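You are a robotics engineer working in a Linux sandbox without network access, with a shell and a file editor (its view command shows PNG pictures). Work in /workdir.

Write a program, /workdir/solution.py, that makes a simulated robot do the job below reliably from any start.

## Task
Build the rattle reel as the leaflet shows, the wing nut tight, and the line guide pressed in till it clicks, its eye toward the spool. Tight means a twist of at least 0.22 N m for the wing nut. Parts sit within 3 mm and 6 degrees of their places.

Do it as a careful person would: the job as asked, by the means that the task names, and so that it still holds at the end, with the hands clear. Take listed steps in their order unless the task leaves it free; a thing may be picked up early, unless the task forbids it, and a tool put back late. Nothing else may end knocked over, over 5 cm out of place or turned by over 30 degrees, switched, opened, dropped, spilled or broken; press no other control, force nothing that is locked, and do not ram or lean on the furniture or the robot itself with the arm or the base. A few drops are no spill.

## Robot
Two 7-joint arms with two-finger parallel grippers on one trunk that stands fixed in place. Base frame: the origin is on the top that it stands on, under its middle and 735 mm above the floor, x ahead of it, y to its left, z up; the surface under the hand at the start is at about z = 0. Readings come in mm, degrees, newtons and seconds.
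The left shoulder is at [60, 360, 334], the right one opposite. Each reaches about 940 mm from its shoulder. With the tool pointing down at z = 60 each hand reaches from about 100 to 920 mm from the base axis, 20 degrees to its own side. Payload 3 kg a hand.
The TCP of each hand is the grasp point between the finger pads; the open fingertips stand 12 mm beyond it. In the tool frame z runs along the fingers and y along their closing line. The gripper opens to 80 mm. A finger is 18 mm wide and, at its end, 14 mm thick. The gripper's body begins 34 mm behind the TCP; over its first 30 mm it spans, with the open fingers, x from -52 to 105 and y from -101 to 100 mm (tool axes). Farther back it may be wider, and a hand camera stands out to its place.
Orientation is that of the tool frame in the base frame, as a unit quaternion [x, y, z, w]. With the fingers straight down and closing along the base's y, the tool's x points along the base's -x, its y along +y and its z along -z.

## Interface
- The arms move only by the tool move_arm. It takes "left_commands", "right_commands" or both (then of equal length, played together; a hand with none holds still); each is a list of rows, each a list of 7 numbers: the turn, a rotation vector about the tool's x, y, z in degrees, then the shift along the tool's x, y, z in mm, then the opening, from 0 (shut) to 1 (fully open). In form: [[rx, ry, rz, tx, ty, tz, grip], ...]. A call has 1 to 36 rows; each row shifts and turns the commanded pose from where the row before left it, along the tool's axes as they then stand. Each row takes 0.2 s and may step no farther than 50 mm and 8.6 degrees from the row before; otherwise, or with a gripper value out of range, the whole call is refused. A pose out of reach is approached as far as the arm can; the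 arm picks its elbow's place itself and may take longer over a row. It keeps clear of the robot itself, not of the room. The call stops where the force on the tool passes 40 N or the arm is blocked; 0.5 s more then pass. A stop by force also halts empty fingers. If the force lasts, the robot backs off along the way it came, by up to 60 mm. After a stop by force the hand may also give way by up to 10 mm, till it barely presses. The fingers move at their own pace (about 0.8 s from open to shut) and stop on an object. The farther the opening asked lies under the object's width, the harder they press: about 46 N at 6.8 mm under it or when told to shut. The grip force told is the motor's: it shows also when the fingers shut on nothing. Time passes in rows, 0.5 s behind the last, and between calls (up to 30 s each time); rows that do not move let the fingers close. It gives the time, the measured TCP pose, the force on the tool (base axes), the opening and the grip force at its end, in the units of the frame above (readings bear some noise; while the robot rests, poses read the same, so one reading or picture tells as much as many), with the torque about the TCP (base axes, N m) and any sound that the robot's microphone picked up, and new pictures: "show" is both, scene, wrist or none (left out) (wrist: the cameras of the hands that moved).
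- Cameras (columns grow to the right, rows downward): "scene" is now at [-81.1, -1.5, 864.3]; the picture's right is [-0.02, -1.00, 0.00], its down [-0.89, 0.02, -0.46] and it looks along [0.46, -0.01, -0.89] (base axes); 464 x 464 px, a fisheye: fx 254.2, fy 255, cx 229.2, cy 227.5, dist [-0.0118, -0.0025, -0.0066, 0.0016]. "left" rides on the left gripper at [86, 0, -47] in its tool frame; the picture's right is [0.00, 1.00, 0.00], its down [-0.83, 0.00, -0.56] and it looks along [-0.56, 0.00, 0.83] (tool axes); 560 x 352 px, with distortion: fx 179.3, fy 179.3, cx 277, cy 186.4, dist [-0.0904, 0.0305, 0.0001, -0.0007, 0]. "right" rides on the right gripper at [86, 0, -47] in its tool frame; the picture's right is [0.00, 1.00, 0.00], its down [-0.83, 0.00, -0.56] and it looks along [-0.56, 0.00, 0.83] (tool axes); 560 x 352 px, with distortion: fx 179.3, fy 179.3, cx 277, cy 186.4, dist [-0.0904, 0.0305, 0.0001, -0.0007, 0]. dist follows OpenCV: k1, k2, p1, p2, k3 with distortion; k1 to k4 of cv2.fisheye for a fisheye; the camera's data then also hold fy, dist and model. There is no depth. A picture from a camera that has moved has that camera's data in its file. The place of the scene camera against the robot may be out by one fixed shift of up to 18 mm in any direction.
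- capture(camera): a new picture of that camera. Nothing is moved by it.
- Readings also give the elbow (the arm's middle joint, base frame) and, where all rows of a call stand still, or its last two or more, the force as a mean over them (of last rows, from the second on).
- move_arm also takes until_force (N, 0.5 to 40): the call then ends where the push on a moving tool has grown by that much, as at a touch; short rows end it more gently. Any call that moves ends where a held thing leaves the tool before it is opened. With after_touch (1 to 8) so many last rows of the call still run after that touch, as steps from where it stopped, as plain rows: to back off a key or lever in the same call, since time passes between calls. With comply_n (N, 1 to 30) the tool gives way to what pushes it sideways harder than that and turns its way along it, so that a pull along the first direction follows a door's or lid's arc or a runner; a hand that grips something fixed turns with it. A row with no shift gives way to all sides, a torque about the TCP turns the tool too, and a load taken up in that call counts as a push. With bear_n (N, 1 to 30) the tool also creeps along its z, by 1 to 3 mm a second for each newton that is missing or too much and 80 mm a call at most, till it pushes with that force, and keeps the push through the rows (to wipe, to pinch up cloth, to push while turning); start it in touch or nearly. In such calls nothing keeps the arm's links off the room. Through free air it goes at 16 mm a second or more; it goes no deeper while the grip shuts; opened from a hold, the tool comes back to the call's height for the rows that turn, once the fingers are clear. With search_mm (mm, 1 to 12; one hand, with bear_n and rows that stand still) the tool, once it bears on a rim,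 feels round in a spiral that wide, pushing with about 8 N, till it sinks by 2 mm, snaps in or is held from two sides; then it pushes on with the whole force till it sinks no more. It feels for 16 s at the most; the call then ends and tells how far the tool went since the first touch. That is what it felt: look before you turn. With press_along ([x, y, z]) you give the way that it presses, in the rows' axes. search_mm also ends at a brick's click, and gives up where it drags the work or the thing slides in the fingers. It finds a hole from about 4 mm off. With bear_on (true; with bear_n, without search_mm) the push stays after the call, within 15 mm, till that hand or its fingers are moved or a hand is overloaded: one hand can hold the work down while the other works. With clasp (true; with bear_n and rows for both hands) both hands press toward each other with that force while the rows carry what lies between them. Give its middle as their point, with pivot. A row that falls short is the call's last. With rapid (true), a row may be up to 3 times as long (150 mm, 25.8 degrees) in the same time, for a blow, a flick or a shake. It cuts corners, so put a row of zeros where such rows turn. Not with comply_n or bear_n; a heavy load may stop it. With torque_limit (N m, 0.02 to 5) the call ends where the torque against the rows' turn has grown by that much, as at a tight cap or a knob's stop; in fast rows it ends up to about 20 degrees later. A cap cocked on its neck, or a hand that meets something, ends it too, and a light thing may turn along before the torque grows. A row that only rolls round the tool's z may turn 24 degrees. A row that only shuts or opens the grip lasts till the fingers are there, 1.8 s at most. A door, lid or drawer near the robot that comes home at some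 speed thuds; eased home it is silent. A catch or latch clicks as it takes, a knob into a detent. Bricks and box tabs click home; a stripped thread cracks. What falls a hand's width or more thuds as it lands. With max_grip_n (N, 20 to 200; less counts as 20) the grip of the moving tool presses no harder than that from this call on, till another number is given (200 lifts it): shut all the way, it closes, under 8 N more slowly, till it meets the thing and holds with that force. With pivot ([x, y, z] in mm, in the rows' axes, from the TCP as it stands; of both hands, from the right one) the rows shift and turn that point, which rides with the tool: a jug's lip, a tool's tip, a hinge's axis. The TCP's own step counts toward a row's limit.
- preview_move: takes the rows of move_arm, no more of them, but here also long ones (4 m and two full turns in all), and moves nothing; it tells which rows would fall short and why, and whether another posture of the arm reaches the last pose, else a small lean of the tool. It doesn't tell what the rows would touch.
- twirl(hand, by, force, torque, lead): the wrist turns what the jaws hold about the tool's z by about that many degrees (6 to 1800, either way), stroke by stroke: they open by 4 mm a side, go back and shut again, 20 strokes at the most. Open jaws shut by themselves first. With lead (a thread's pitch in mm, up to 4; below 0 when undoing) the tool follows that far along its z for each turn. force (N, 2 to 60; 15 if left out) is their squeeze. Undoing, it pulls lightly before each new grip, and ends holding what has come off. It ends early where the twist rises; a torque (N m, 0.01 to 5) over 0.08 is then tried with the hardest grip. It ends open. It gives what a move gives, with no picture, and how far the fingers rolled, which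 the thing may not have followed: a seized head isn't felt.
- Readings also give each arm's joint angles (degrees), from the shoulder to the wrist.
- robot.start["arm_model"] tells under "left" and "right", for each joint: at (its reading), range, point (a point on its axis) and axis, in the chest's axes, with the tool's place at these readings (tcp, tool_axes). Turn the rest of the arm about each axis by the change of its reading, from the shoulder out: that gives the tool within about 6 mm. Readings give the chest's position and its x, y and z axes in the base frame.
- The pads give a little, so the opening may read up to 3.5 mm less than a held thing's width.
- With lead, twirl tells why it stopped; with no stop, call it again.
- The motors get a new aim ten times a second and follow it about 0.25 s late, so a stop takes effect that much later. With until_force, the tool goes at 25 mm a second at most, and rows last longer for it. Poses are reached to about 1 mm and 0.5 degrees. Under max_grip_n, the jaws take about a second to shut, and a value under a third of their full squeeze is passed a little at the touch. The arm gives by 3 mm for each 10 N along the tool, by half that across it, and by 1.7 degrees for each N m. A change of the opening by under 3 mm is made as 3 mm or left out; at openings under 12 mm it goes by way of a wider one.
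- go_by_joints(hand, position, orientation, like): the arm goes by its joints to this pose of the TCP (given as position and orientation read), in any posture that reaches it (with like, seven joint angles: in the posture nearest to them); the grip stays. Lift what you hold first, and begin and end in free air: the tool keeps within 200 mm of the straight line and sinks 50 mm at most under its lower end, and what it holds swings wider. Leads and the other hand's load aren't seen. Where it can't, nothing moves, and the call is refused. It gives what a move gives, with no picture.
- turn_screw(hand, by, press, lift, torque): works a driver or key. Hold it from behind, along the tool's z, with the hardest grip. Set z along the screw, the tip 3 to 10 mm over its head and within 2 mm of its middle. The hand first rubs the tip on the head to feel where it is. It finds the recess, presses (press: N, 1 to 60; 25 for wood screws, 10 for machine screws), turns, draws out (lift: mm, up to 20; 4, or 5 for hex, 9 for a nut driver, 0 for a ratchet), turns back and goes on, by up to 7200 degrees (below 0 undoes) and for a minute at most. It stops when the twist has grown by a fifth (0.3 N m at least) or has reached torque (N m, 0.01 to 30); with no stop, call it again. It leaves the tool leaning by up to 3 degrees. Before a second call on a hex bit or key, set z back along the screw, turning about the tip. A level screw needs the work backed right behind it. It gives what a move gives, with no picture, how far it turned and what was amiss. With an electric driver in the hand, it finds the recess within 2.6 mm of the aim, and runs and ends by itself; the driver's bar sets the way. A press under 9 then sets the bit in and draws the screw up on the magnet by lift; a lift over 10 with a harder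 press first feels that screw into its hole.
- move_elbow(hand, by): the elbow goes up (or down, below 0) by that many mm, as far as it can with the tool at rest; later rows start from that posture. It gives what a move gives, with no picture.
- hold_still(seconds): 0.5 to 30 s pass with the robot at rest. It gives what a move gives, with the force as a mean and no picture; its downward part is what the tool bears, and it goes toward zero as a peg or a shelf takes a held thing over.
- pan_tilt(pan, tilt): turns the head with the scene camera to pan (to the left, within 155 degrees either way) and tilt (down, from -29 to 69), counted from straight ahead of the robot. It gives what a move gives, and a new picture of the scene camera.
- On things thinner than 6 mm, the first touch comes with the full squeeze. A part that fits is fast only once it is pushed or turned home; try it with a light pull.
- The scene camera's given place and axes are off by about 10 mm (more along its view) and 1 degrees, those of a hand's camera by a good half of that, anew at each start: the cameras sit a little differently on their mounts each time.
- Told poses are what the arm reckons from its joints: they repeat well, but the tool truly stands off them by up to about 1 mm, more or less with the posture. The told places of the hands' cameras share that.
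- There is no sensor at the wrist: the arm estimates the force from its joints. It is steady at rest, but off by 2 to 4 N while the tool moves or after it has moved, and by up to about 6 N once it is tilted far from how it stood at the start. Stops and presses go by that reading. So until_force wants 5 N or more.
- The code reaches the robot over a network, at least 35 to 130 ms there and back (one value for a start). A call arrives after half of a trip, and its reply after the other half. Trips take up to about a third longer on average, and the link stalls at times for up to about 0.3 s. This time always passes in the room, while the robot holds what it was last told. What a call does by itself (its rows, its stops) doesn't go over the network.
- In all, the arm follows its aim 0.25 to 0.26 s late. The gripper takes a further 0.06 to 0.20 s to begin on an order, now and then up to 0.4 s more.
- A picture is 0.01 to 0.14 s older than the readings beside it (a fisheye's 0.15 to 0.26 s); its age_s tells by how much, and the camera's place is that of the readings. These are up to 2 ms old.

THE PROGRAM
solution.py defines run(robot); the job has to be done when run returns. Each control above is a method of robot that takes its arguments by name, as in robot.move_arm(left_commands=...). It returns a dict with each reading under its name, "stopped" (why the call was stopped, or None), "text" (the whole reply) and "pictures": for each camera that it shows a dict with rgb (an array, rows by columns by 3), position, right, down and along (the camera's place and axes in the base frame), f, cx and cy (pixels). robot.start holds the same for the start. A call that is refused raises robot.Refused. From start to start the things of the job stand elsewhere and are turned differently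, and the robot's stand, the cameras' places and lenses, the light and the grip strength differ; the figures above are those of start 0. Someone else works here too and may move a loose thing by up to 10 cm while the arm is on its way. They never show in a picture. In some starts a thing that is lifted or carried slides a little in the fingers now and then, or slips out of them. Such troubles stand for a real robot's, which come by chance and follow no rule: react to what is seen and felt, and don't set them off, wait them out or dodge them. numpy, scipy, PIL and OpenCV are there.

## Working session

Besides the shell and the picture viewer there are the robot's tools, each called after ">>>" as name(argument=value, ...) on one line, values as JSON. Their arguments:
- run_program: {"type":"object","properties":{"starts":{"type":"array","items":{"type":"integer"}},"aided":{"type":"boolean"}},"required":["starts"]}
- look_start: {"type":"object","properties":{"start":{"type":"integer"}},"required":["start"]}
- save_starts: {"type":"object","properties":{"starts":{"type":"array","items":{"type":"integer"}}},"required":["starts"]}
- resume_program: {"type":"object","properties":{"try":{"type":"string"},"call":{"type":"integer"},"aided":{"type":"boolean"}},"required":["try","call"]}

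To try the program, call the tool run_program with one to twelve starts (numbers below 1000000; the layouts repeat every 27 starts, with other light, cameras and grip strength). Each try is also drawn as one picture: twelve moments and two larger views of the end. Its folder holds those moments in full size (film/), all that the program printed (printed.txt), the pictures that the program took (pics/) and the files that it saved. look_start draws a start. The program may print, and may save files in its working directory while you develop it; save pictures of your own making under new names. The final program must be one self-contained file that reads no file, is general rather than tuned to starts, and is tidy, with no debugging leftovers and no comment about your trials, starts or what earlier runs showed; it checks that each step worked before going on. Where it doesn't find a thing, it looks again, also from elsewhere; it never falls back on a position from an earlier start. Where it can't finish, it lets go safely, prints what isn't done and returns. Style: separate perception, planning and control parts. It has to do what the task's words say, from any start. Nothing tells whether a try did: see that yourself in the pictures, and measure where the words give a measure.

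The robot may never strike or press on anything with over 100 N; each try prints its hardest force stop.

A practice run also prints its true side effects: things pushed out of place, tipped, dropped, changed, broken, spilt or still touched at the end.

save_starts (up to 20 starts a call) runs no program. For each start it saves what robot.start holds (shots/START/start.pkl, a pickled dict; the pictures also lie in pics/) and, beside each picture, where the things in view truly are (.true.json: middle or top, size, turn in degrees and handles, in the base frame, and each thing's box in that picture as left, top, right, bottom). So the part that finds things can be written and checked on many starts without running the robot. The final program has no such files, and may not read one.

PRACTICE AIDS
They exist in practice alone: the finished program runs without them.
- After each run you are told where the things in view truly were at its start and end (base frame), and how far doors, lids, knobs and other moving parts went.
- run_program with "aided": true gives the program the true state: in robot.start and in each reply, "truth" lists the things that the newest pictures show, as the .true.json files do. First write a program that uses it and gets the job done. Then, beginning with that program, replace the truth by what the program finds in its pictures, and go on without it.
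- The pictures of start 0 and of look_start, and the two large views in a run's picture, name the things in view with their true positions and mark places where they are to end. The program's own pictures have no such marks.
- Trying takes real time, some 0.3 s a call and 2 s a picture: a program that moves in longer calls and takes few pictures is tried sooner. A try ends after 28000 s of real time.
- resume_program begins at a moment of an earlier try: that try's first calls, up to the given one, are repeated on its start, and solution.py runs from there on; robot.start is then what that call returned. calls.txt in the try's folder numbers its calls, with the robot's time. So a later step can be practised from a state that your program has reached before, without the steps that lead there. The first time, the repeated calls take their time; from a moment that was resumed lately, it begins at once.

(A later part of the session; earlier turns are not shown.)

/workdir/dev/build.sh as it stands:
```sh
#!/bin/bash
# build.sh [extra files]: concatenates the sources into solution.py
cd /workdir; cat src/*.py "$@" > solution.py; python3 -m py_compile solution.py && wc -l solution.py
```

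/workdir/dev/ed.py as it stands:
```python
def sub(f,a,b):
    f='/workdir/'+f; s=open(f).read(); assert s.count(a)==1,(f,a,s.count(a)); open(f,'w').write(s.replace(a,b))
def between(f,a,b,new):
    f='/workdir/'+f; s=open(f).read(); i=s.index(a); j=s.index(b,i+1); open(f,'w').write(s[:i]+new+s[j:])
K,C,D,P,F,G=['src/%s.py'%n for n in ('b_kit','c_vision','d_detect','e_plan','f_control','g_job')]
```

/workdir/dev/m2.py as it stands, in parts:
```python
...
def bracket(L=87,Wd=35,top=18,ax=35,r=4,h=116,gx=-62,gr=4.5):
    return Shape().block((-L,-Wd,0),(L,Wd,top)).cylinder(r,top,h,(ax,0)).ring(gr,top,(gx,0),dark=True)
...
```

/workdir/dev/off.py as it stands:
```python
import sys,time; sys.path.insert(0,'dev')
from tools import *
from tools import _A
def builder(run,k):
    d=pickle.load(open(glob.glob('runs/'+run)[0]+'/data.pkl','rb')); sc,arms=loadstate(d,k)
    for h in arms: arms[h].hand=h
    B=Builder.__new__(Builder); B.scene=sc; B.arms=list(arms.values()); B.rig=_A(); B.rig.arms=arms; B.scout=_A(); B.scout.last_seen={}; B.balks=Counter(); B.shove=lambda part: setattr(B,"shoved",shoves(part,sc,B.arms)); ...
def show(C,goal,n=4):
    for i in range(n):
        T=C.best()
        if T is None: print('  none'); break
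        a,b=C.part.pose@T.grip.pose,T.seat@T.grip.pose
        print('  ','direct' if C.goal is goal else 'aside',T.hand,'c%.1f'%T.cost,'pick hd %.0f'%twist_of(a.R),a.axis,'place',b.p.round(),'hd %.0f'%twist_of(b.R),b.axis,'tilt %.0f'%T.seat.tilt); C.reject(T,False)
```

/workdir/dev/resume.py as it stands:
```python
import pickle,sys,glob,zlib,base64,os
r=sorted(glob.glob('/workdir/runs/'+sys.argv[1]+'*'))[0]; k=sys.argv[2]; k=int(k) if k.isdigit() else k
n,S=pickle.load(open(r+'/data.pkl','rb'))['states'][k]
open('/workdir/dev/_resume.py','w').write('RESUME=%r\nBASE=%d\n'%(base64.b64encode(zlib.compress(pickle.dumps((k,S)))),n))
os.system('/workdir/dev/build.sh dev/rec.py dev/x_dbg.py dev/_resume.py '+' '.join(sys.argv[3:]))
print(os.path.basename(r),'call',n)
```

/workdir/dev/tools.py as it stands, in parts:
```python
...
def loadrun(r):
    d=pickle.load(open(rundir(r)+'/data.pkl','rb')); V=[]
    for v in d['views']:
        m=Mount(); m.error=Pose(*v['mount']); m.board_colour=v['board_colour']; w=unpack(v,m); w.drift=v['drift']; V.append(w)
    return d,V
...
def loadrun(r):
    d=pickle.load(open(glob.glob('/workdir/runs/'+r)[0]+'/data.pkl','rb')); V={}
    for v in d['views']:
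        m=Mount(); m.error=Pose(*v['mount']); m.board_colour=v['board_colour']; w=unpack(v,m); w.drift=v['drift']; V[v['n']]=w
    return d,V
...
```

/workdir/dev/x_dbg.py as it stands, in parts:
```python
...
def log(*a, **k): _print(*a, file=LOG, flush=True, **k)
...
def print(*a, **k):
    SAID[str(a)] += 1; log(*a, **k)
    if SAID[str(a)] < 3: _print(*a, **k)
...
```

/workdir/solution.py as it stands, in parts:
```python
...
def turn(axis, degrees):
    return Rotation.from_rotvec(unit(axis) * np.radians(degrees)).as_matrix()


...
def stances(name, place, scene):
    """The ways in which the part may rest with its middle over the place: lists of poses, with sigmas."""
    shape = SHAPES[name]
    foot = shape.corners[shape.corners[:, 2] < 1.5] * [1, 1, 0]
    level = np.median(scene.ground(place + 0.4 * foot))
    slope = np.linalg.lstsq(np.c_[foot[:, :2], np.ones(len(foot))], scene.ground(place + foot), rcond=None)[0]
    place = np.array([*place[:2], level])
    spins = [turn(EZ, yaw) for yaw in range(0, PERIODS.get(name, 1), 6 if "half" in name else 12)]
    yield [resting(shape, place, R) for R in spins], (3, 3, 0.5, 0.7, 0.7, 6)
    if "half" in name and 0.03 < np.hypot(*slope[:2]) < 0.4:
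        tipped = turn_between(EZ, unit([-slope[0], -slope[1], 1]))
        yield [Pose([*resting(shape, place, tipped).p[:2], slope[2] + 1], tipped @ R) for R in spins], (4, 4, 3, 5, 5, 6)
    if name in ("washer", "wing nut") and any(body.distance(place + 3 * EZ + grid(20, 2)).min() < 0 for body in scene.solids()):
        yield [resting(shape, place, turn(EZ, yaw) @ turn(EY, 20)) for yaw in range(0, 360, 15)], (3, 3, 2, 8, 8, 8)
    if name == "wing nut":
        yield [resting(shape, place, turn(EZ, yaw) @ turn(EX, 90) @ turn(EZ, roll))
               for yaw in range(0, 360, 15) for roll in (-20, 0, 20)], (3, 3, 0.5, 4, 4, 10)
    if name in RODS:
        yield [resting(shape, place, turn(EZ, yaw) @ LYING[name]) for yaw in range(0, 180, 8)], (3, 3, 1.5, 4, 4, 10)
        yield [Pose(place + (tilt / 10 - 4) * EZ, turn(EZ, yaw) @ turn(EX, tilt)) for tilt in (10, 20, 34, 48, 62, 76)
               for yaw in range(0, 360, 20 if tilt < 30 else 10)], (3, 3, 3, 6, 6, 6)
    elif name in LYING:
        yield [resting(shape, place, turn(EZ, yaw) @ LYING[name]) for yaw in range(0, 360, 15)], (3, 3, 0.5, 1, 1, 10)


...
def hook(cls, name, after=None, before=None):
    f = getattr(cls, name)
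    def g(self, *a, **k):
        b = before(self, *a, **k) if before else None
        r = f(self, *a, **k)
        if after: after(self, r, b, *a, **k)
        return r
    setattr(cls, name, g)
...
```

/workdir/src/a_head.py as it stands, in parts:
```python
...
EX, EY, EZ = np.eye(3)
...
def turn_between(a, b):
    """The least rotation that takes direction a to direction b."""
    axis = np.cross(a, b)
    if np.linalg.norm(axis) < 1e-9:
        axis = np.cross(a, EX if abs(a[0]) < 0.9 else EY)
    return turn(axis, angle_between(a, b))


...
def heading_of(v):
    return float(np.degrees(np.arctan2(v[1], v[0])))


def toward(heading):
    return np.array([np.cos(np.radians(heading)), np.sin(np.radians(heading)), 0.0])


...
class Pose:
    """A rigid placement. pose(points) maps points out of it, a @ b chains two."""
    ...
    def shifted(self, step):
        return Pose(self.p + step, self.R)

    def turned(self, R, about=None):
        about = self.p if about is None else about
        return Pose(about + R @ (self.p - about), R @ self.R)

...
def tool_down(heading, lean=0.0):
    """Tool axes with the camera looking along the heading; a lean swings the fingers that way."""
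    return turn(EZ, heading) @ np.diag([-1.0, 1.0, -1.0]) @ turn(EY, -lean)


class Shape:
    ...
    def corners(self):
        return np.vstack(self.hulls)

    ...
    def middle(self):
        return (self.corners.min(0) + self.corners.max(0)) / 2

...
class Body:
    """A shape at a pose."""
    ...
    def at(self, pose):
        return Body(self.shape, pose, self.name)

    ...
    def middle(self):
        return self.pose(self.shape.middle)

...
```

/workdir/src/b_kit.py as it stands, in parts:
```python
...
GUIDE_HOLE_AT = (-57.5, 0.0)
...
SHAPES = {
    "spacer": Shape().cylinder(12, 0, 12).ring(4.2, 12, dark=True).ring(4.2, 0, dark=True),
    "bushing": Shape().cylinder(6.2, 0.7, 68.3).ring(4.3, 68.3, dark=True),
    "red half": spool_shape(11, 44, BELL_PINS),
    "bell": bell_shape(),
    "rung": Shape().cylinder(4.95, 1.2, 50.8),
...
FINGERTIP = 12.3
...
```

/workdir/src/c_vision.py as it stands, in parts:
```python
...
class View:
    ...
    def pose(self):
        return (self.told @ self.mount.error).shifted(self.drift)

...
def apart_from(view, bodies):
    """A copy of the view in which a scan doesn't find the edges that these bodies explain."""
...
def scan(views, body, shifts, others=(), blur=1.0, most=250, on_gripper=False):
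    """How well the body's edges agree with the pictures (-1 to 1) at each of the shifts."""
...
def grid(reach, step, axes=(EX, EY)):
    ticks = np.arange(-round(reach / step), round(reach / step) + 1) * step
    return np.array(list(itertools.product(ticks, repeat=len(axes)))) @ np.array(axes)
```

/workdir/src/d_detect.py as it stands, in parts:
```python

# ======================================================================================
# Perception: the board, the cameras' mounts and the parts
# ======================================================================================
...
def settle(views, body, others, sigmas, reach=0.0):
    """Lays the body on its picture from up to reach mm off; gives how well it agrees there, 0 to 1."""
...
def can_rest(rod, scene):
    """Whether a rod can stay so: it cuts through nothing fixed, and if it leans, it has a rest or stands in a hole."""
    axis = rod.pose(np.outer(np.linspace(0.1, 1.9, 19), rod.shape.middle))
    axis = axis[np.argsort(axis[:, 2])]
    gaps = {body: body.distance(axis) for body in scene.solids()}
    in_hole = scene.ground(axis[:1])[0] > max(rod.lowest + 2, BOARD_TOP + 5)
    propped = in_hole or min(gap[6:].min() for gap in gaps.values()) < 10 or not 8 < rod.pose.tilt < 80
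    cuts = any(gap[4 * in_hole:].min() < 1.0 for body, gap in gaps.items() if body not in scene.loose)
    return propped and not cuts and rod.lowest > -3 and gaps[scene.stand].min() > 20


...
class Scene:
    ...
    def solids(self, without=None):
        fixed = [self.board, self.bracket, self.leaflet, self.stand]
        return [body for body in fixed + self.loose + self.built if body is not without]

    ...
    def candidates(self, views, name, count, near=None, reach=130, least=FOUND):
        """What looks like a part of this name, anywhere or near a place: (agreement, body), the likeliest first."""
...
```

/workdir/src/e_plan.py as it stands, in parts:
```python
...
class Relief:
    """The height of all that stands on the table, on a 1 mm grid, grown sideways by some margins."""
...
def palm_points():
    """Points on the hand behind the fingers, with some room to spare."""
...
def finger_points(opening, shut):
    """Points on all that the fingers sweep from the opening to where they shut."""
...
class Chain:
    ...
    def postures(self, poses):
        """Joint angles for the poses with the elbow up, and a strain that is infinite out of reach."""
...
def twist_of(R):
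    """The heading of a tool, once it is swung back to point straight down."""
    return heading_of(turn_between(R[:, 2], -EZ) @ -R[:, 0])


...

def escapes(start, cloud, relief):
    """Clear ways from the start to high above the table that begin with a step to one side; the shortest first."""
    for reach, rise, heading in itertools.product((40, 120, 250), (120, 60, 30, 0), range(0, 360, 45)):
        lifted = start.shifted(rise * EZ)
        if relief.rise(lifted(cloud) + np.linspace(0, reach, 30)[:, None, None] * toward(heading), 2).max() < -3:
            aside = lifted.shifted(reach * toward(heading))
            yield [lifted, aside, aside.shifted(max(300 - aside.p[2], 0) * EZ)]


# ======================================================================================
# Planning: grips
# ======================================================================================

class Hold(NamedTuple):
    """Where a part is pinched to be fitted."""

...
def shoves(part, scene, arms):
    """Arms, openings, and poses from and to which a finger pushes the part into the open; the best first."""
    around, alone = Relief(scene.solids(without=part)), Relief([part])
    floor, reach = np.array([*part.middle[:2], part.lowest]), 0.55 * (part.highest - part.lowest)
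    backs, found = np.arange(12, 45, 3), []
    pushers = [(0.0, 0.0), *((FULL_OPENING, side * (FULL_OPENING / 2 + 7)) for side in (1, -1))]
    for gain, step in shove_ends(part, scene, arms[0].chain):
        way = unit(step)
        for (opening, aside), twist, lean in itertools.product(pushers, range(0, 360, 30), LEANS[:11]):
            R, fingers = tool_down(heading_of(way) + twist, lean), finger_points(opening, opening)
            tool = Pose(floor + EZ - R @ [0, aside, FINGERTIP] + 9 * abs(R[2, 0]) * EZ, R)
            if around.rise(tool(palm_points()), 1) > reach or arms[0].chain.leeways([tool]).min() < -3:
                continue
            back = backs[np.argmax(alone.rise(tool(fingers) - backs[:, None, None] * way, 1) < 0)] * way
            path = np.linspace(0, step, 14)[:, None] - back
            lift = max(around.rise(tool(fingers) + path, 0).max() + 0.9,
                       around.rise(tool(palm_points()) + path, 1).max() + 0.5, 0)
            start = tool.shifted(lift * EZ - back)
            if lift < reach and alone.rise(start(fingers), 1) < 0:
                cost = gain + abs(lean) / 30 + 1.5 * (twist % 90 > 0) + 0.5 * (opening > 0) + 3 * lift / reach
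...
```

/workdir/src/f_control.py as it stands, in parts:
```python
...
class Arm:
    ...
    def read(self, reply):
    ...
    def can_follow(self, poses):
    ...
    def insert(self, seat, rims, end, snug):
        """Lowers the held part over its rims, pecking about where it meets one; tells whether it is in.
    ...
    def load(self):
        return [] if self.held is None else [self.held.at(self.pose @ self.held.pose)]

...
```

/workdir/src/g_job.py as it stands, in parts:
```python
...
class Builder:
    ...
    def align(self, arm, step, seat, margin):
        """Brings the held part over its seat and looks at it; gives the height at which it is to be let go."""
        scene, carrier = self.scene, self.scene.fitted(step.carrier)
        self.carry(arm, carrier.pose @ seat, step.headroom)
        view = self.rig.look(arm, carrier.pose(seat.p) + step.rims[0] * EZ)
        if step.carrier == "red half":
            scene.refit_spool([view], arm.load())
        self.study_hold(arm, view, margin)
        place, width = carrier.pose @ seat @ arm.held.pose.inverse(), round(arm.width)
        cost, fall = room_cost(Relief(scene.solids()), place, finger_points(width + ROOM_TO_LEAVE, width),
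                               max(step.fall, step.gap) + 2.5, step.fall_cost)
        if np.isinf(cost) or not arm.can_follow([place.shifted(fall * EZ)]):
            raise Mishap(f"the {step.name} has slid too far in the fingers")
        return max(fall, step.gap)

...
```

```bash
cd /workdir; for r in 380 387; do grep -v "^  ODD" runs/078_start$r/log.txt | cut -c1-150 | sed -n '/^12 place_part cream/,/^13 place/p' | head -32; done; cat > dev/t.py <<'EOF'
from off import *
for run in ('078_start380','078_start387'):
    d,V=loadrun(run)
    L=open('runs/'+run+'/log.txt').read().split('\n')
    for i,l in enumerate(L):
        if l.startswith('12 place_part'):
            n=int(l.split('call ')[1].split()[0]); k=min(k for k in V if k>n)
            print(run,n,[(t['centre'],t['tilt']) for t in V[k].meta['truth'] if t['name']=='spool rung'])
EOF
python3 -c "import sys,os;sys.path.insert(0,'dev');exec(open('dev/t.py').read())"
```

```text
12 place_part cream half call 392 t 618 short 0
  stance 0.89 0 3
  stance 0.87 0 3
  stance 0.81 0 3
  stance 0.93 14 3
Trying again: a rung doesn't stand upright.
11 place_part rung call 404 t 634 short 0
 search rung 1 []
 take l c1.4 lean 2 hd -123>-63 fall 0 agr 0.00 moved [-0.4 -1.8 -0.3] w 8.8/10
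 held 0.89 end 3.0 d [ 0.2 -0.2 -1. ] [0.1 1.7 0. ] off [ 0.1 -0.5 -0.9] yaw 73.2
 seen True 0.91 n96 [0.3 0.1 0.4] true (array([0.2, 1.5, 0.2]), -49.0, 0)
12 place_part cream half call 424 t 668 short 0
  stance 0.85 0 3
  stance 0.93 0 3
  stance 0.84 0 3
  stance 0.78 15 3
Trying again: a rung doesn't stand upright.
11 place_part rung call 436 t 684 short 0
 search rung 1 []
 take l c0.5 lean -15 hd -2>-2 fall 0 agr 0.25 moved [0.7 0.1 0.6] w 8.6/10
 held 0.84 end 3.0 d [ 0.2 -0.1 -0.2] [0.1 1.4 0. ] off [ 0.7 -0.3 -0.8] yaw 72.4
 seen True 0.93 n96 [ 0.1 -0.5  1. ] true (array([ 0.2,  0.5, -0.2]), -59.0, 0)
12 place_part cream half call 456 t 723 short 0
  stance 0.86 0 3
  stance 0.87 0 3
  stance 0.86 0 3
  stance 0.90 0 3
  stance 0.87 0 3
  stance 0.86 0 3
 take l c0.1 lean 0 hd -127>-114 fall 0 agr 0.84 moved [ 0.3 -0.5  0.1] w 25.0/26
 held 0.77 end 0.0 d [ 0.1 -0.  -0.8] [ 0.  -0.1  0.1] off [ 0.1 -0.3 -1.1] yaw 73.6
 seen True 0.77 n438 [-0.1  0.4 -0.6] true (array([-0. ,  0.9, -0.1]), -166.0, 0)
12 place_part cream half call 397 t 624 short 0
  stance 0.81 0 3
  stance 0.73 0 3
  stance 0.64 14 3
Trying again: a rung doesn't stand upright.
11 place_part rung call 409 t 640 short 0
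 search rung 1 []
 take l c1.7 lean 4 hd -142>-112 fall 0 agr 0.00 moved [-1.3  0.5 -0.2] w 9.0/10
 held 0.86 end 3.0 d [ 0.2 -0.2 -1.4] [0.2 1.9 0. ] off [ 0.5 -0.2 -1.1] yaw 65.1
 seen True 0.81 n96 [ 0.5 -0.2 -0.3] true (array([ 0.6,  0.1, -0.1]), -7.0, 0)
12 place_part cream half call 429 t 676 short 0
  stance 0.92 0 3
  stance 0.91 0 3
  stance 0.93 15 3
Trying again: a rung doesn't stand upright.
11 place_part rung call 441 t 692 short 0
 search rung 1 []
 take l c1.7 lean 6 hd -145>-70 fall 0 agr 0.00 moved [-3.4 -0.4 -0.2] w 9.0/10
 held 0.82 end 3.0 d [ 0.4  0.  -0.3] [-0.2  3.6 -0. ] off [ 0.5 -0.  -1.2] yaw 63.9
 seen True 0.81 n96 [0.1 0.1 0.2] true (array([ 0.3,  1.2, -0.2]), -29.0, 0)
12 place_part cream half call 461 t 726 short 0
  stance 0.94 0 3
  stance 0.92 0 3
  stance 0.94 0 3
  stance 0.97 0 3
  stance 0.91 0 3
  stance 0.80 0 3
 take l c0.1 lean 0 hd -114>-123 fall 0 agr 0.87 moved [ 0.5 -0.3  0. ] w 23.8/26
 held 0.77 end 0.0 d [-0.1  0.  -0.6] [-0.1 -0.   0.1] off [ 0.1 -0.3 -1.2] yaw 63.6
 seen True 0.81 n446 [-0.2  0.  -0.4] true (array([-0.4,  0.3, -0.2]), 124.0, 0)
13 place_part washer call 493 t 772 short 0
078_start380 392 [([266.0, -224.0, 73.0], 0), ([277.0, -188.0, 73.0], 0), ([340.0, -208.0, 73.0], 0), ([315.0, -179.0, 73.0], 0), ([296.0, -249.0, 73.0], 14), ([334.0, -244.0, 73.0], 14)]
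078_start380 424 [([266.0, -224.0, 73.0], 0), ([277.0, -188.0, 73.0], 0), ([340.0, -207.0, 73.0], 0), ([314.0, -179.0, 73.0], 0), ([292.0, -251.0, 73.0], 0), ([335.0, -243.0, 73.0], 15)]
078_start380 456 [([266.0, -224.0, 73.0], 0), ([277.0, -188.0, 73.0], 0), ([340.0, -207.0, 73.0], 0), ([314.0, -179.0, 73.0], 0), ([293.0, -252.0, 73.0], 0), ([330.0, -243.0, 73.0], 0)]
078_start387 397 [([270.0, -217.0, 73.0], 15), ([280.0, -185.0, 73.0], 0), ([326.0, -245.0, 73.0], 0), ([318.0, -180.0, 73.0], 0), ([294.0, -247.0, 73.0], 17), ([341.0, -209.0, 73.0], 0)]
078_start387 429 [([266.0, -218.0, 73.0], 0), ([282.0, -183.0, 73.0], 0), ([325.0, -246.0, 73.0], 0), ([320.0, -180.0, 73.0], 0), ([292.0, -245.0, 73.0], 15), ([342.0, -211.0, 73.0], 0)]
078_start387 461 [([267.0, -216.0, 73.0], 0), ([283.0, -182.0, 73.0], 0), ([325.0, -245.0, 73.0], 0), ([321.0, -179.0, 73.0], 0), ([288.0, -247.0, 73.0], 0), ([342.0, -211.0, 73.0], 0)]
```

```bash
cd /workdir; cat > /tmp/e.py <<'EOF'
import sys; sys.path.insert(0,'dev')
from ed import *
sub(D,'''    cuts = any(gap[4 * in_hole:].min() < 1.0 for body, gap in gaps.items() if body not in scene.loose)
''','''    least = np.where(np.arange(len(axis)) < 4, -np.inf if in_hole else 1.0, rod.shape.corners[:, 0].max() - 2.5)
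    cuts = any((gap < least).any() for body, gap in gaps.items() if body not in scene.loose)
''')
between(P,'def escapes(','''# ======================================================================================
# Planning: grips''','''def escapes(start, cloud, relief):
    """Clear ways from the start to high above the table, which right the hand or step to one side; the shortest first."""
    stances = start.R, tool_down(twist_of(start.R))
    for reach, rise, R, heading in itertools.product((0, 40, 120, 250), (120, 60, 30, 0), stances, range(0, 360, 45)):
        lifted = start.shifted(rise * EZ)
        aside = Pose(lifted.p + reach * toward(heading), R)
        spin = Rotation.from_matrix(R @ start.R.T).as_rotvec()
        between = [Pose(lifted.p + t * (aside.p - lifted.p), Rotation.from_rotvec(t * spin).as_matrix() @ start.R)
                   for t in np.linspace(0, 1, 20)]
        rises = relief.rise(np.array([pose(cloud) for pose in between]), 0 if reach == 0 else 2)
        if (reach or not heading) and rises.max() < (max(rises[0], 0) + 0.5 if reach == 0 else -3):
            yield [lifted, aside, aside.shifted(max(300 - aside.p[2], 0) * EZ)]


''')
sub(G,'''        if np.isinf(cost) or not arm.can_follow([place.shifted(fall * EZ)]):
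''','''        strain = arm.chain.postures([place.shifted(fall * EZ), place.shifted(70 * EZ)])[1].max()
        if np.isinf(cost + strain) or not arm.can_follow([place.shifted(fall * EZ)]):
''')
sub(P,'''            tool = Pose(floor + EZ - R @ [0, aside, FINGERTIP] + 9 * abs(R[2, 0]) * EZ, R)
''','''            corner = -np.sign(R[2, 0]) * max(9 - reach / (abs(R[2, 0]) + 1e-6), 0) * R[:, 0] * [1, 1, 0]
            tool = Pose(floor + EZ - R @ [0, aside, FINGERTIP] + 9 * abs(R[2, 0]) * EZ - corner, R)
''')
sub(P,'''    """Arms, openings, and poses from and to which a finger pushes the part into the open; the best first."""
''','''    """Arms, openings, and poses from and to which a finger pushes the part into the open; the best first.

    A leaning finger meets a low part with its lower corner.
    """
''')
EOF
python3 /tmp/e.py; python3 -c "import sys,os;sys.path.insert(0,'dev');exec(open('dev/t.py').read())" >/dev/null; cat > dev/t.py <<'EOF'
from off import *
B=builder('078_start378','c1069'); sc=B.scene; arm=B.rig.arms['right']
sc.loose=[]; sc.built.append(Body(SHAPES['guide'],sc.bracket.pose@Pose([*GUIDE_HOLE_AT,10]),'guide'))
start=Pose([238.0,-156.8,77.6],Rotation.from_quat([0.894,-0.056,0.443,0.028]).as_matrix()).shifted(np.array([-1.6,1.3,-.6]))
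print(start.axis,twist_of(start.R), arm.chain.postures([start.shifted(-25*EZ),start,start.shifted(45*EZ)]))
cloud=np.vstack([palm_points(),finger_points(21,21)]); t0=time.time()
W=list(escapes(start,cloud,Relief(sc.solids()))); print(len(W),time.time()-t0)
for w in W[:14]: print(w[0].p,w[1].p,w[1].axis)
d,V=loadrun('078_start382'); B=builder('078_start382','c84'); sc=B.scene; c=np.array((390,-177,19.))
for ks in ([100,104,108],sorted(k for k in V if k>84)[:3]):
    print([(round(a,2),b.middle,round(b.pose.tilt)) for a,b in sc.candidates([V[k] for k in ks],'bushing',2,near=c,reach=32,least=0.0)])
EOF
python3 -c "import sys,os;sys.path.insert(0,'dev');exec(open('dev/t.py').read())"
```

```text
[ 0.79 -0.1  -0.61] 172.8313714229461 (array([[ 73.16,  10.41,   0.  , 168.7 , -98.95,  52.58,  -1.14],
       [ 72.86,   2.75,   0.  , 171.58, -95.58,  51.96,  -7.13],
       [ 72.7 , -12.05,   0.  , 176.31, -87.79,  51.63, -19.95]]), array([0.45, 0.86,  inf]))
111 0.8102257251739502
[ 236.4 -155.5  197. ] [ 236.4 -155.5  197. ] [ 0.79 -0.1  -0.61]
[ 236.4 -155.5  197. ] [ 236.4 -155.5  197. ] [ 0.  0. -1.]
[ 236.4 -155.5  137. ] [ 236.4 -155.5  137. ] [ 0.79 -0.1  -0.61]
[ 236.4 -155.5  137. ] [ 236.4 -155.5  137. ] [ 0.  0. -1.]
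[ 236.4 -155.5  107. ] [ 236.4 -155.5  107. ] [ 0.79 -0.1  -0.61]
[ 236.4 -155.5  107. ] [ 236.4 -155.5  107. ] [ 0.  0. -1.]
[ 236.4 -155.5   77. ] [ 236.4 -155.5   77. ] [ 0.79 -0.1  -0.61]
[ 236.4 -155.5   77. ] [ 236.4 -155.5   77. ] [ 0.  0. -1.]
[ 236.4 -155.5  197. ] [ 276.4 -155.5  197. ] [ 0.79 -0.1  -0.61]
[ 236.4 -155.5  197. ] [ 264.68 -127.22  197.  ] [ 0.79 -0.1  -0.61]
[ 236.4 -155.5  197. ] [ 236.4 -115.5  197. ] [ 0.79 -0.1  -0.61]
[ 236.4 -155.5  197. ] [ 208.12 -127.22  197.  ] [ 0.79 -0.1  -0.61]
[ 236.4 -155.5  197. ] [ 196.4 -155.5  197. ] [ 0.79 -0.1  -0.61]
[ 236.4 -155.5  197. ] [ 208.12 -183.78  197.  ] [ 0.79 -0.1  -0.61]
[(np.float64(0.44), array([ 395.51, -173.93,   33.14]), 52), (np.float64(0.27), array([ 386.32, -203.54,   45.91]), 0)]
[(np.float64(0.35), array([ 401.01, -156.2 ,   19.31]), 90), (np.float64(0.31), array([ 384.46, -174.98,   29.29]), 73)]
```

```bash
cd /workdir; cat > dev/t.py <<'EOF'
from off import *
d,V=loadrun('078_start382'); B=builder('078_start382','c84'); sc=B.scene; c=np.array((390,-177,19.))
for ks in ([100,104,108],sorted(k for k in V if k>84)[:3]):
  vs=[apart_from(V[k],sc.solids()) for k in ks]; others=sc.solids(); shifts=grid(9,1.5)
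  for place in (c,np.array([394.,-173,18])):
    poses,sigmas=list(stances('bushing',place,sc))[1]
    bodies=[Body(SHAPES['bushing'],p,'bushing') for p in poses]
    scores=np.array([sum(scan([v],b,shifts,others,most=150) for v in vs) for b in bodies])
    for k in np.argsort(-scores.max(1))[:3]:
        p0=bodies[k].pose.shifted(shifts[scores[k].argmax()]); out=[]
        for sg in (sigmas,(3,3,.4,2,2,10)):
            b=bodies[k].at(p0); a=settle(vs,b,others,sg); out.append((round(a,2),b.middle.round(1).tolist(),round(b.pose.tilt),round(heading_of(b.pose.axis)),can_rest(b,sc)))
        print(ks[0],round(scores[k].max(),2),bodies[k].at(p0).middle,round(heading_of(p0.axis)),out)
EOF
python3 -c "import sys,os;sys.path.insert(0,'dev');exec(open('dev/t.py').read())"
```

```text
100 1.42 [ 393.  -177.    18.2] 70 [(0.68, [394.5, -177.9, 15.6], 86, 73, False), (0.7, [394.2, -178.3, 18.2], 89, 72, np.True_)]
100 1.26 [ 393.  -177.    18.2] 78 [(0.71, [394.1, -178.2, 14.2], 89, 74, False), (0.7, [394.4, -178.4, 18.0], 92, 75, np.True_)]
100 1.03 [ 391.5 -178.5   18.2] 62 [(0.37, [391.2, -177.9, 20.2], 94, 60, np.True_), (0.41, [391.7, -178.0, 18.2], 90, 61, np.True_)]
100 1.46 [ 392.5 -177.5   18.2] 70 [(0.69, [394.5, -177.9, 15.3], 85, 73, False), (0.71, [394.1, -178.3, 18.2], 89, 72, np.True_)]
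100 1.25 [ 394.  -177.5   18.2] 78 [(0.65, [394.8, -178.5, 19.2], 90, 74, np.True_), (0.66, [394.8, -178.5, 18.6], 90, 74, np.True_)]
100 1.02 [ 391.  -179.    18.2] 62 [(0.37, [391.1, -177.7, 20.2], 94, 60, np.True_), (0.39, [391.4, -177.7, 18.2], 90, 60, np.True_)]
88 1.32 [ 393.  -177.    18.2] 70 [(0.57, [393.6, -178.7, 20.1], 91, 70, np.True_), (0.62, [394.1, -178.6, 18.3], 90, 70, np.True_)]
88 1.17 [ 388.5 -177.    18.2] 62 [(0.39, [390.0, -177.1, 18.3], 88, 63, np.True_), (0.4, [390.0, -177.1, 18.2], 89, 63, np.True_)]
88 1.03 [ 394.5 -177.    18.2] 78 [(0.5, [394.9, -178.8, 20.1], 87, 75, np.True_), (0.56, [395.3, -178.7, 18.5], 87, 74, np.True_)]
88 1.55 [ 392.5 -177.5   18.2] 70 [(0.57, [393.6, -178.7, 20.1], 91, 70, np.True_), (0.62, [394.1, -178.6, 18.3], 90, 70, np.True_)]
88 1.28 [ 389.5 -176.    18.2] 62 [(0.39, [390.0, -177.2, 18.3], 88, 63, np.True_), (0.4, [390.1, -177.1, 18.2], 89, 63, np.True_)]
88 1.13 [ 394.  -177.5   18.2] 78 [(0.5, [394.9, -178.8, 20.1], 87, 75, np.True_), (0.56, [395.3, -178.7, 18.5], 87, 74, np.True_)]
```

```bash
cd /workdir; cat > /tmp/e.py <<'EOF'
import sys; sys.path.insert(0,'dev')
from ed import *
sub(D,"for yaw in range(0, 180, 8)], (3, 3, 1.5, 4, 4, 10)","for yaw in range(0, 180, 8)], (3, 3, 0.4, 2, 2, 10)")
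between(P,'def escapes(','''# ======================================================================================
# Planning: grips''','''def escapes(start, cloud, relief):
    """Clear ways from the start to high above the table, on which the hand first rights itself or steps to one side."""
    lean, rises = Rotation.from_matrix(turn_between(start.axis, -EZ)).as_rotvec(), (120, 60, 30, 0)
    turns = Rotation.from_rotvec(np.outer(np.linspace(0, 1, 12), lean)).as_matrix()
    for rise in rises:
        way = [start.shifted(rise * EZ).turned(R) for R in turns]
        lacks = relief.rise(np.array([pose(cloud) for pose in way]), 0)
        if lacks.max() < max(lacks[0], 0) + 0.5:
            yield [way[0], way[-1], way[-1].shifted(max(300 - way[-1].p[2], 0) * EZ)]
    for reach, rise, heading in itertools.product((40, 120, 250), rises, range(0, 360, 45)):
        lifted = start.shifted(rise * EZ)
        if relief.rise(lifted(cloud) + np.linspace(0, reach, 30)[:, None, None] * toward(heading), 2).max() < -3:
            aside = lifted.shifted(reach * toward(heading))
            yield [lifted, aside, aside.shifted(max(300 - aside.p[2], 0) * EZ)]


''')
EOF
python3 /tmp/e.py; grep -n "def turned" -A5 src/a_head.py; grep -n "def turn_between" -A8 src/a_head.py
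cat > dev/x_e.py <<'EOF'

def experiment(B):
    sc = B.scene; arm = B.rig.arms['right']
    sc.loose = []; sc.built.append(Body(SHAPES['guide'], sc.bracket.pose @ Pose([*GUIDE_HOLE_AT, 10]), 'guide'))
    arm.opening = arm.width; arm.parked = False; B.rig.arms['left'].parked = True; B.clicked = True
    print(arm.pose.p, arm.joints)
    hook(Arm, 'can_follow', lambda a, r, b, poses: log('  follow', r, poses[0].p, poses[1].p if len(poses) > 1 else '', poses[-1].axis))
EOF
python3 dev/resume.py 078_start378 c1069 dev/x_e.py; sed -i 's/^BASE=.*/BASE=1114/' solution.py
```

```text
80:    def turned(self, R, about=None):
81-        about = self.p if about is None else about
82-        return Pose(about + R @ (self.p - about), R @ self.R)
83-
84-    @property
85-    def axis(self):
34:def turn_between(a, b):
35-    """The least rotation that takes direction a to direction b."""
36-    axis = np.cross(a, b)
37-    if np.linalg.norm(axis) < 1e-9:
38-        axis = np.cross(a, EX if abs(a[0]) < 0.9 else EY)
39-    return turn(axis, angle_between(a, b))
40-
41-
42-def angle_between(a, b):
2763 solution.py
078_start378 call 1069
```

>>> resume_program(try="078_start378", call=1114, aided=true)

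```text
start 378: the program ran to its end; ended at 1631 s after 52 calls; force stops 0; side effects: none; picture: runs/079_start378/film.png
truly, at the start (base frame, mm): spool spacer middle [93.0, -107.0, 18.0], turned 54.0 degrees; spool bushing middle [377.0, -111.0, 47.0], turned -45.0 degrees; red spool half middle [176.0, -250.0, 31.0], turned -33.0 degrees; cream spool half middle [238.0, 26.0, 24.0], turned -45.0 degrees; reel bell middle [479.0, -337.0, 21.0], turned 136.0 degrees; reel bell middle [469.0, -466.0, 9.0], turned -80.0 degrees; reel bell middle [635.0, -277.0, 9.0], turned -77.0 degrees; spool rung middle [451.0, -249.0, 42.0], turned -45.0 degrees; spool rung middle [487.0, -284.0, 42.0], turned -45.0 degrees; spool rung middle [522.0, -320.0, 42.0], turned -45.0 degrees; spool rung middle [490.0, -210.0, 42.0], turned -45.0 degrees; spool rung middle [525.0, -245.0, 42.0], turned -45.0 degrees; spool rung middle [561.0, -281.0, 42.0], turned -45.0 degrees; drag washer middle [419.0, -153.0, 22.0], turned -45.0 degrees; wing nut middle [497.0, -428.0, 10.0], turned 123.0 degrees; line guide middle [430.0, -411.0, 49.0], turned -45.0 degrees
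truly, at the end (base frame, mm): spool bushing middle [304.0, -215.0, 77.0], turned -88.0 degrees; red spool half middle [303.0, -215.0, 65.0], turned -46.0 degrees; cream spool half middle [303.0, -215.0, 99.0], turned -169.0 degrees; reel bell middle [324.0, -221.0, 64.0], turned -85.0 degrees; reel bell middle [287.0, -231.0, 64.0], turned -39.0 degrees; reel bell middle [297.0, -194.0, 64.0], turned 30.0 degrees; spool rung middle [315.0, -179.0, 73.0], turned -49.0 degrees; spool rung middle [292.0, -251.0, 73.0], turned -59.0 degrees; spool rung middle [340.0, -207.0, 73.0], turned -142.0 degrees; spool rung middle [266.0, -223.0, 73.0], turned -73.0 degrees; spool rung middle [278.0, -187.0, 73.0], turned -42.0 degrees; spool rung middle [329.0, -243.0, 73.0], turned -166.0 degrees; drag washer middle [303.0, -215.0, 113.0], turned -98.0 degrees; wing nut middle [304.0, -214.0, 125.0], turned 178.0 degrees; line guide middle [248.0, -158.0, 52.0], turned 133.0 degrees; reel bracket middle [288.0, -198.0, 70.0], turned -45.0 degrees
[ 237.9 -156.4   76.5] [-80.2  -2.5 152.7 171.8 -95.6  50.7  -7.3]
  UNWIND right False
FAIL at 16 call 1166    raise Stuck(f"the {arm.hand} arm can't get out of the way") <run_path>.Stuck: the right arm can't get out of the way
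```

```bash
cd /workdir; grep follow runs/079_start378/log.txt | head -8; python3 - <<'EOF'
import pickle,numpy as np
d=pickle.load(open('runs/079_start378/data.pkl','rb'))
for h,p,q,j,rows,text in d['previews'][:8]:
    print(np.round(rows,0)[:,:6].tolist(),text[:330].replace('\n',' '))
EOF
```

```text
  follow False [ 237.9 -156.4  196.5] [ 237.9 -156.4  196.5] [-0.  0. -1.]
  follow False [ 237.9 -156.4  136.5] [ 237.9 -156.4  136.5] [-0.  0. -1.]
  follow False [ 237.9 -156.4  106.5] [ 237.9 -156.4  106.5] [-0.  0. -1.]
  follow False [ 237.9 -156.4   76.5] [ 237.9 -156.4   76.5] [-0.  0. -1.]
  follow False [ 237.9 -156.4  196.5] [ 277.9 -156.4  196.5] [ 0.8 -0.1 -0.6]
  follow False [ 237.9 -156.4  196.5] [ 266.2 -128.1  196.5] [ 0.8 -0.1 -0.6]
  follow False [ 237.9 -156.4  196.5] [ 237.9 -116.4  196.5] [ 0.8 -0.1 -0.6]
  follow False [ 237.9 -156.4  196.5] [ 209.6 -128.1  196.5] [ 0.8 -0.1 -0.6]
[[0.0, 0.0, 0.0, 95.0, 0.0, -73.0], [0.0, -53.0, 0.0, 0.0, 0.0, 0.0], [-0.0, 0.0, -0.0, -0.0, -0.0, -103.0]] right hand would fall short: row 1, 2, 3 (row 1: joint 3, 4 at its end (1 is at the shoulder); short by 101.0 mm and 0.0 degrees; another posture of the arm reaches the last pose)
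[[0.0, 0.0, 0.0, 48.0, 0.0, -36.0], [0.0, -53.0, 0.0, 0.0, 0.0, 0.0], [-0.0, 0.0, -0.0, -0.0, -0.0, -163.0]] right hand would fall short: row 1, 2, 3 (row 1: joint 3, 4 at its end (1 is at the shoulder); short by 41.0 mm and 0.0 degrees; another posture of the arm reaches the last pose)
[[0.0, 0.0, 0.0, 24.0, 0.0, -18.0], [0.0, -53.0, 0.0, 0.0, 0.0, 0.0], [-0.0, 0.0, -0.0, -0.0, -0.0, -193.0]] right hand would fall short: row 1, 2, 3 (row 1: joint 3, 4 at its end (1 is at the shoulder); short by 11.0 mm and 0.0 degrees; another posture of the arm reaches the last pose)
[[0.0, 0.0, 0.0, 0.0, 0.0, 0.0], [0.0, -53.0, 0.0, 0.0, 0.0, 0.0], [-0.0, 0.0, -0.0, -0.0, -0.0, -223.0]] right hand would fall short: row 2, 3 (row 2: joint 4 at its end (1 is at the shoulder); short by 0.0 mm and 8.0 degrees; another posture of the arm reaches the last pose)
[[0.0, 0.0, 0.0, 95.0, 0.0, -73.0], [0.0, 0.0, 0.0, 24.0, -5.0, 32.0], [0.0, 0.0, 0.0, 82.0, 0.0, -63.0]] right hand would fall short: row 1, 2, 3 (row 1: joint 3, 4 at its end (1 is at the shoulder); short by 101.0 mm and 0.0 degrees; another posture of the arm reaches the last pose)
[[0.0, 0.0, 0.0, 95.0, 0.0, -73.0], [0.0, 0.0, 0.0, 15.0, -32.0, 20.0], [0.0, 0.0, 0.0, 82.0, 0.0, -63.0]] right hand would fall short: row 1, 2, 3 (row 1: joint 3, 4 at its end (1 is at the shoulder); short by 101.0 mm and 0.0 degrees; another posture of the arm reaches the last pose)
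[[0.0, 0.0, 0.0, 95.0, 0.0, -73.0], [0.0, 0.0, 0.0, -3.0, -40.0, -4.0], [0.0, 0.0, 0.0, 82.0, 0.0, -63.0]] right hand would fall short: row 1, 2, 3 (row 1: joint 3, 4 at its end (1 is at the shoulder); short by 101.0 mm and 0.0 degrees; another posture of the arm reaches the last pose)
[[0.0, 0.0, 0.0, 95.0, 0.0, -73.0], [0.0, 0.0, 0.0, -19.0, -25.0, -25.0], [0.0, 0.0, 0.0, 82.0, 0.0, -63.0]] right hand would fall short: row 1, 2, 3 (row 1: joint 3, 4 at its end (1 is at the shoulder); short by 101.0 mm and 0.0 degrees; another posture of the arm reaches the last pose)
```

```bash
cd /workdir; cat > /tmp/e.py <<'EOF'
import sys; sys.path.insert(0,'dev')
from ed import *
between(P,'def escapes(','''    for reach, rise, heading in itertools.product((40''','''def escapes(start, cloud, relief):
    """Clear ways from the start to high above the table: the hand swings round and rights itself, or steps to one side."""
    rises, shares = (120, 60, 30, 0), np.linspace(0, 1, 12)
    for rise, swing in itertools.product(rises, (0, 45, -45, 90, -90)):
        swinging = [start.shifted(rise * EZ).turned(turn(EZ, share * swing)) for share in shares]
        lean = Rotation.from_matrix(turn_between(swinging[-1].axis, -EZ)).as_rotvec()
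        righting = [swinging[-1].turned(R) for R in Rotation.from_rotvec(np.outer(shares, lean)).as_matrix()]
        lacks = relief.rise(np.array([pose(cloud) for pose in swinging + righting]), 0)
        if lacks.max() < max(lacks[0], 0) + 0.5:
            yield [swinging[0], righting[0], righting[-1], righting[-1].shifted(max(300 - righting[-1].p[2], 0) * EZ)]
''')
EOF
python3 /tmp/e.py; python3 dev/resume.py 078_start378 c1069 dev/x_e.py; sed -i 's/^BASE=.*/BASE=1114/' solution.py
```

```text
2764 solution.py
078_start378 call 1069
```

>>> resume_program(try="078_start378", call=1114, aided=true)

```text
start 378: the program ran to its end; ended at 1632 s after 63 calls; force stops 0; side effects: none; picture: runs/080_start378/film.png
truly, at the start (base frame, mm): spool spacer middle [93.0, -107.0, 18.0], turned 54.0 degrees; spool bushing middle [377.0, -111.0, 47.0], turned -45.0 degrees; red spool half middle [176.0, -250.0, 31.0], turned -33.0 degrees; cream spool half middle [238.0, 26.0, 24.0], turned -45.0 degrees; reel bell middle [479.0, -337.0, 21.0], turned 136.0 degrees; reel bell middle [469.0, -466.0, 9.0], turned -80.0 degrees; reel bell middle [635.0, -277.0, 9.0], turned -77.0 degrees; spool rung middle [451.0, -249.0, 42.0], turned -45.0 degrees; spool rung middle [487.0, -284.0, 42.0], turned -45.0 degrees; spool rung middle [522.0, -320.0, 42.0], turned -45.0 degrees; spool rung middle [490.0, -210.0, 42.0], turned -45.0 degrees; spool rung middle [525.0, -245.0, 42.0], turned -45.0 degrees; spool rung middle [561.0, -281.0, 42.0], turned -45.0 degrees; drag washer middle [419.0, -153.0, 22.0], turned -45.0 degrees; wing nut middle [497.0, -428.0, 10.0], turned 123.0 degrees; line guide middle [430.0, -411.0, 49.0], turned -45.0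 degrees
truly, at the end (base frame, mm): red spool half middle [303.0, -215.0, 65.0], turned -46.0 degrees; cream spool half middle [303.0, -215.0, 99.0], turned -169.0 degrees; spool rung middle [315.0, -179.0, 73.0], turned -49.0 degrees; spool rung middle [292.0, -251.0, 73.0], turned -59.0 degrees; spool rung middle [340.0, -207.0, 73.0], turned -142.0 degrees; spool rung middle [266.0, -223.0, 73.0], turned -73.0 degrees; spool rung middle [278.0, -187.0, 73.0], turned -42.0 degrees; drag washer middle [303.0, -215.0, 113.0], turned -98.0 degrees; wing nut middle [304.0, -214.0, 125.0], turned 178.0 degrees; line guide middle [248.0, -158.0, 52.0], turned 133.0 degrees; reel bracket middle [288.0, -198.0, 70.0], turned -45.0 degrees; reel parts board middle [320.0, -168.0, 18.0], turned -45.0 degrees; reel leaflet middle [503.0, 30.0, 133.0], turned -47.0 degrees
[ 237.9 -156.4   76.5] [-80.2  -2.5 152.7 171.8 -95.6  50.7  -7.3]
  UNWIND right False
FAIL at 16 call 1177    raise Stuck(f"the {arm.hand} arm can't get out of the way") <run_path>.Stuck: the right arm can't get out of the way
```

```bash
cd /workdir; ls; ls dev; cat dev/build.sh; ls runs | tail -5
```

```text
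__pycache__
dev
pics
runs
shots
solution.py
src
start0
_last.py
_resume.py
ba.py
base0.py
build.sh
cal.pkl
e1.py
ed.py
heldstat.py
lv.py
m1.py
m2.py
m3.py
o1.txt
o2.txt
off.py
pv.py
reach.pkl
rec.py
resume.py
scene0.pkl
scene12.pkl
scene2.pkl
scene21.pkl
scene23.pkl
scene24.pkl
scene3.pkl
scene7.pkl
scene8.pkl
scene9.pkl
solution_067.py
src_bak1
src_bak10
src_bak11
src_bak2
src_bak3
src_bak4
src_bak5
src_bak6
src_bak7
src_bak8
src_bak9
stance.pkl
stance2.pkl
t.py
t1.py
t2.py
t3.py
t_board.py
t_cal.py
t_cover.py
t_drop.py
t_find.py
t_hand.py
t_hand2.py
t_j4.py
t_plan.py
t_shows.py
t_top.py
tools.py
unused.py
up.py
x_data.py
x_dbg.py
x_drop.py
x_drop2.py
x_drop3.py
x_e.py
x_f.py
x_hand.py
x_l3.py
x_last.py
x_lean.py
x_near.py
x_near2.py
x_probe.py
x_reach.py
x_wash.py
#!/bin/bash
# build.sh [extra files]: concatenates the sources into solution.py
cd /workdir; cat src/*.py "$@" > solution.py; python3 -m py_compile solution.py && wc -l solution.py
078_start387
078_start390
078_start393
079_start378
080_start378
```

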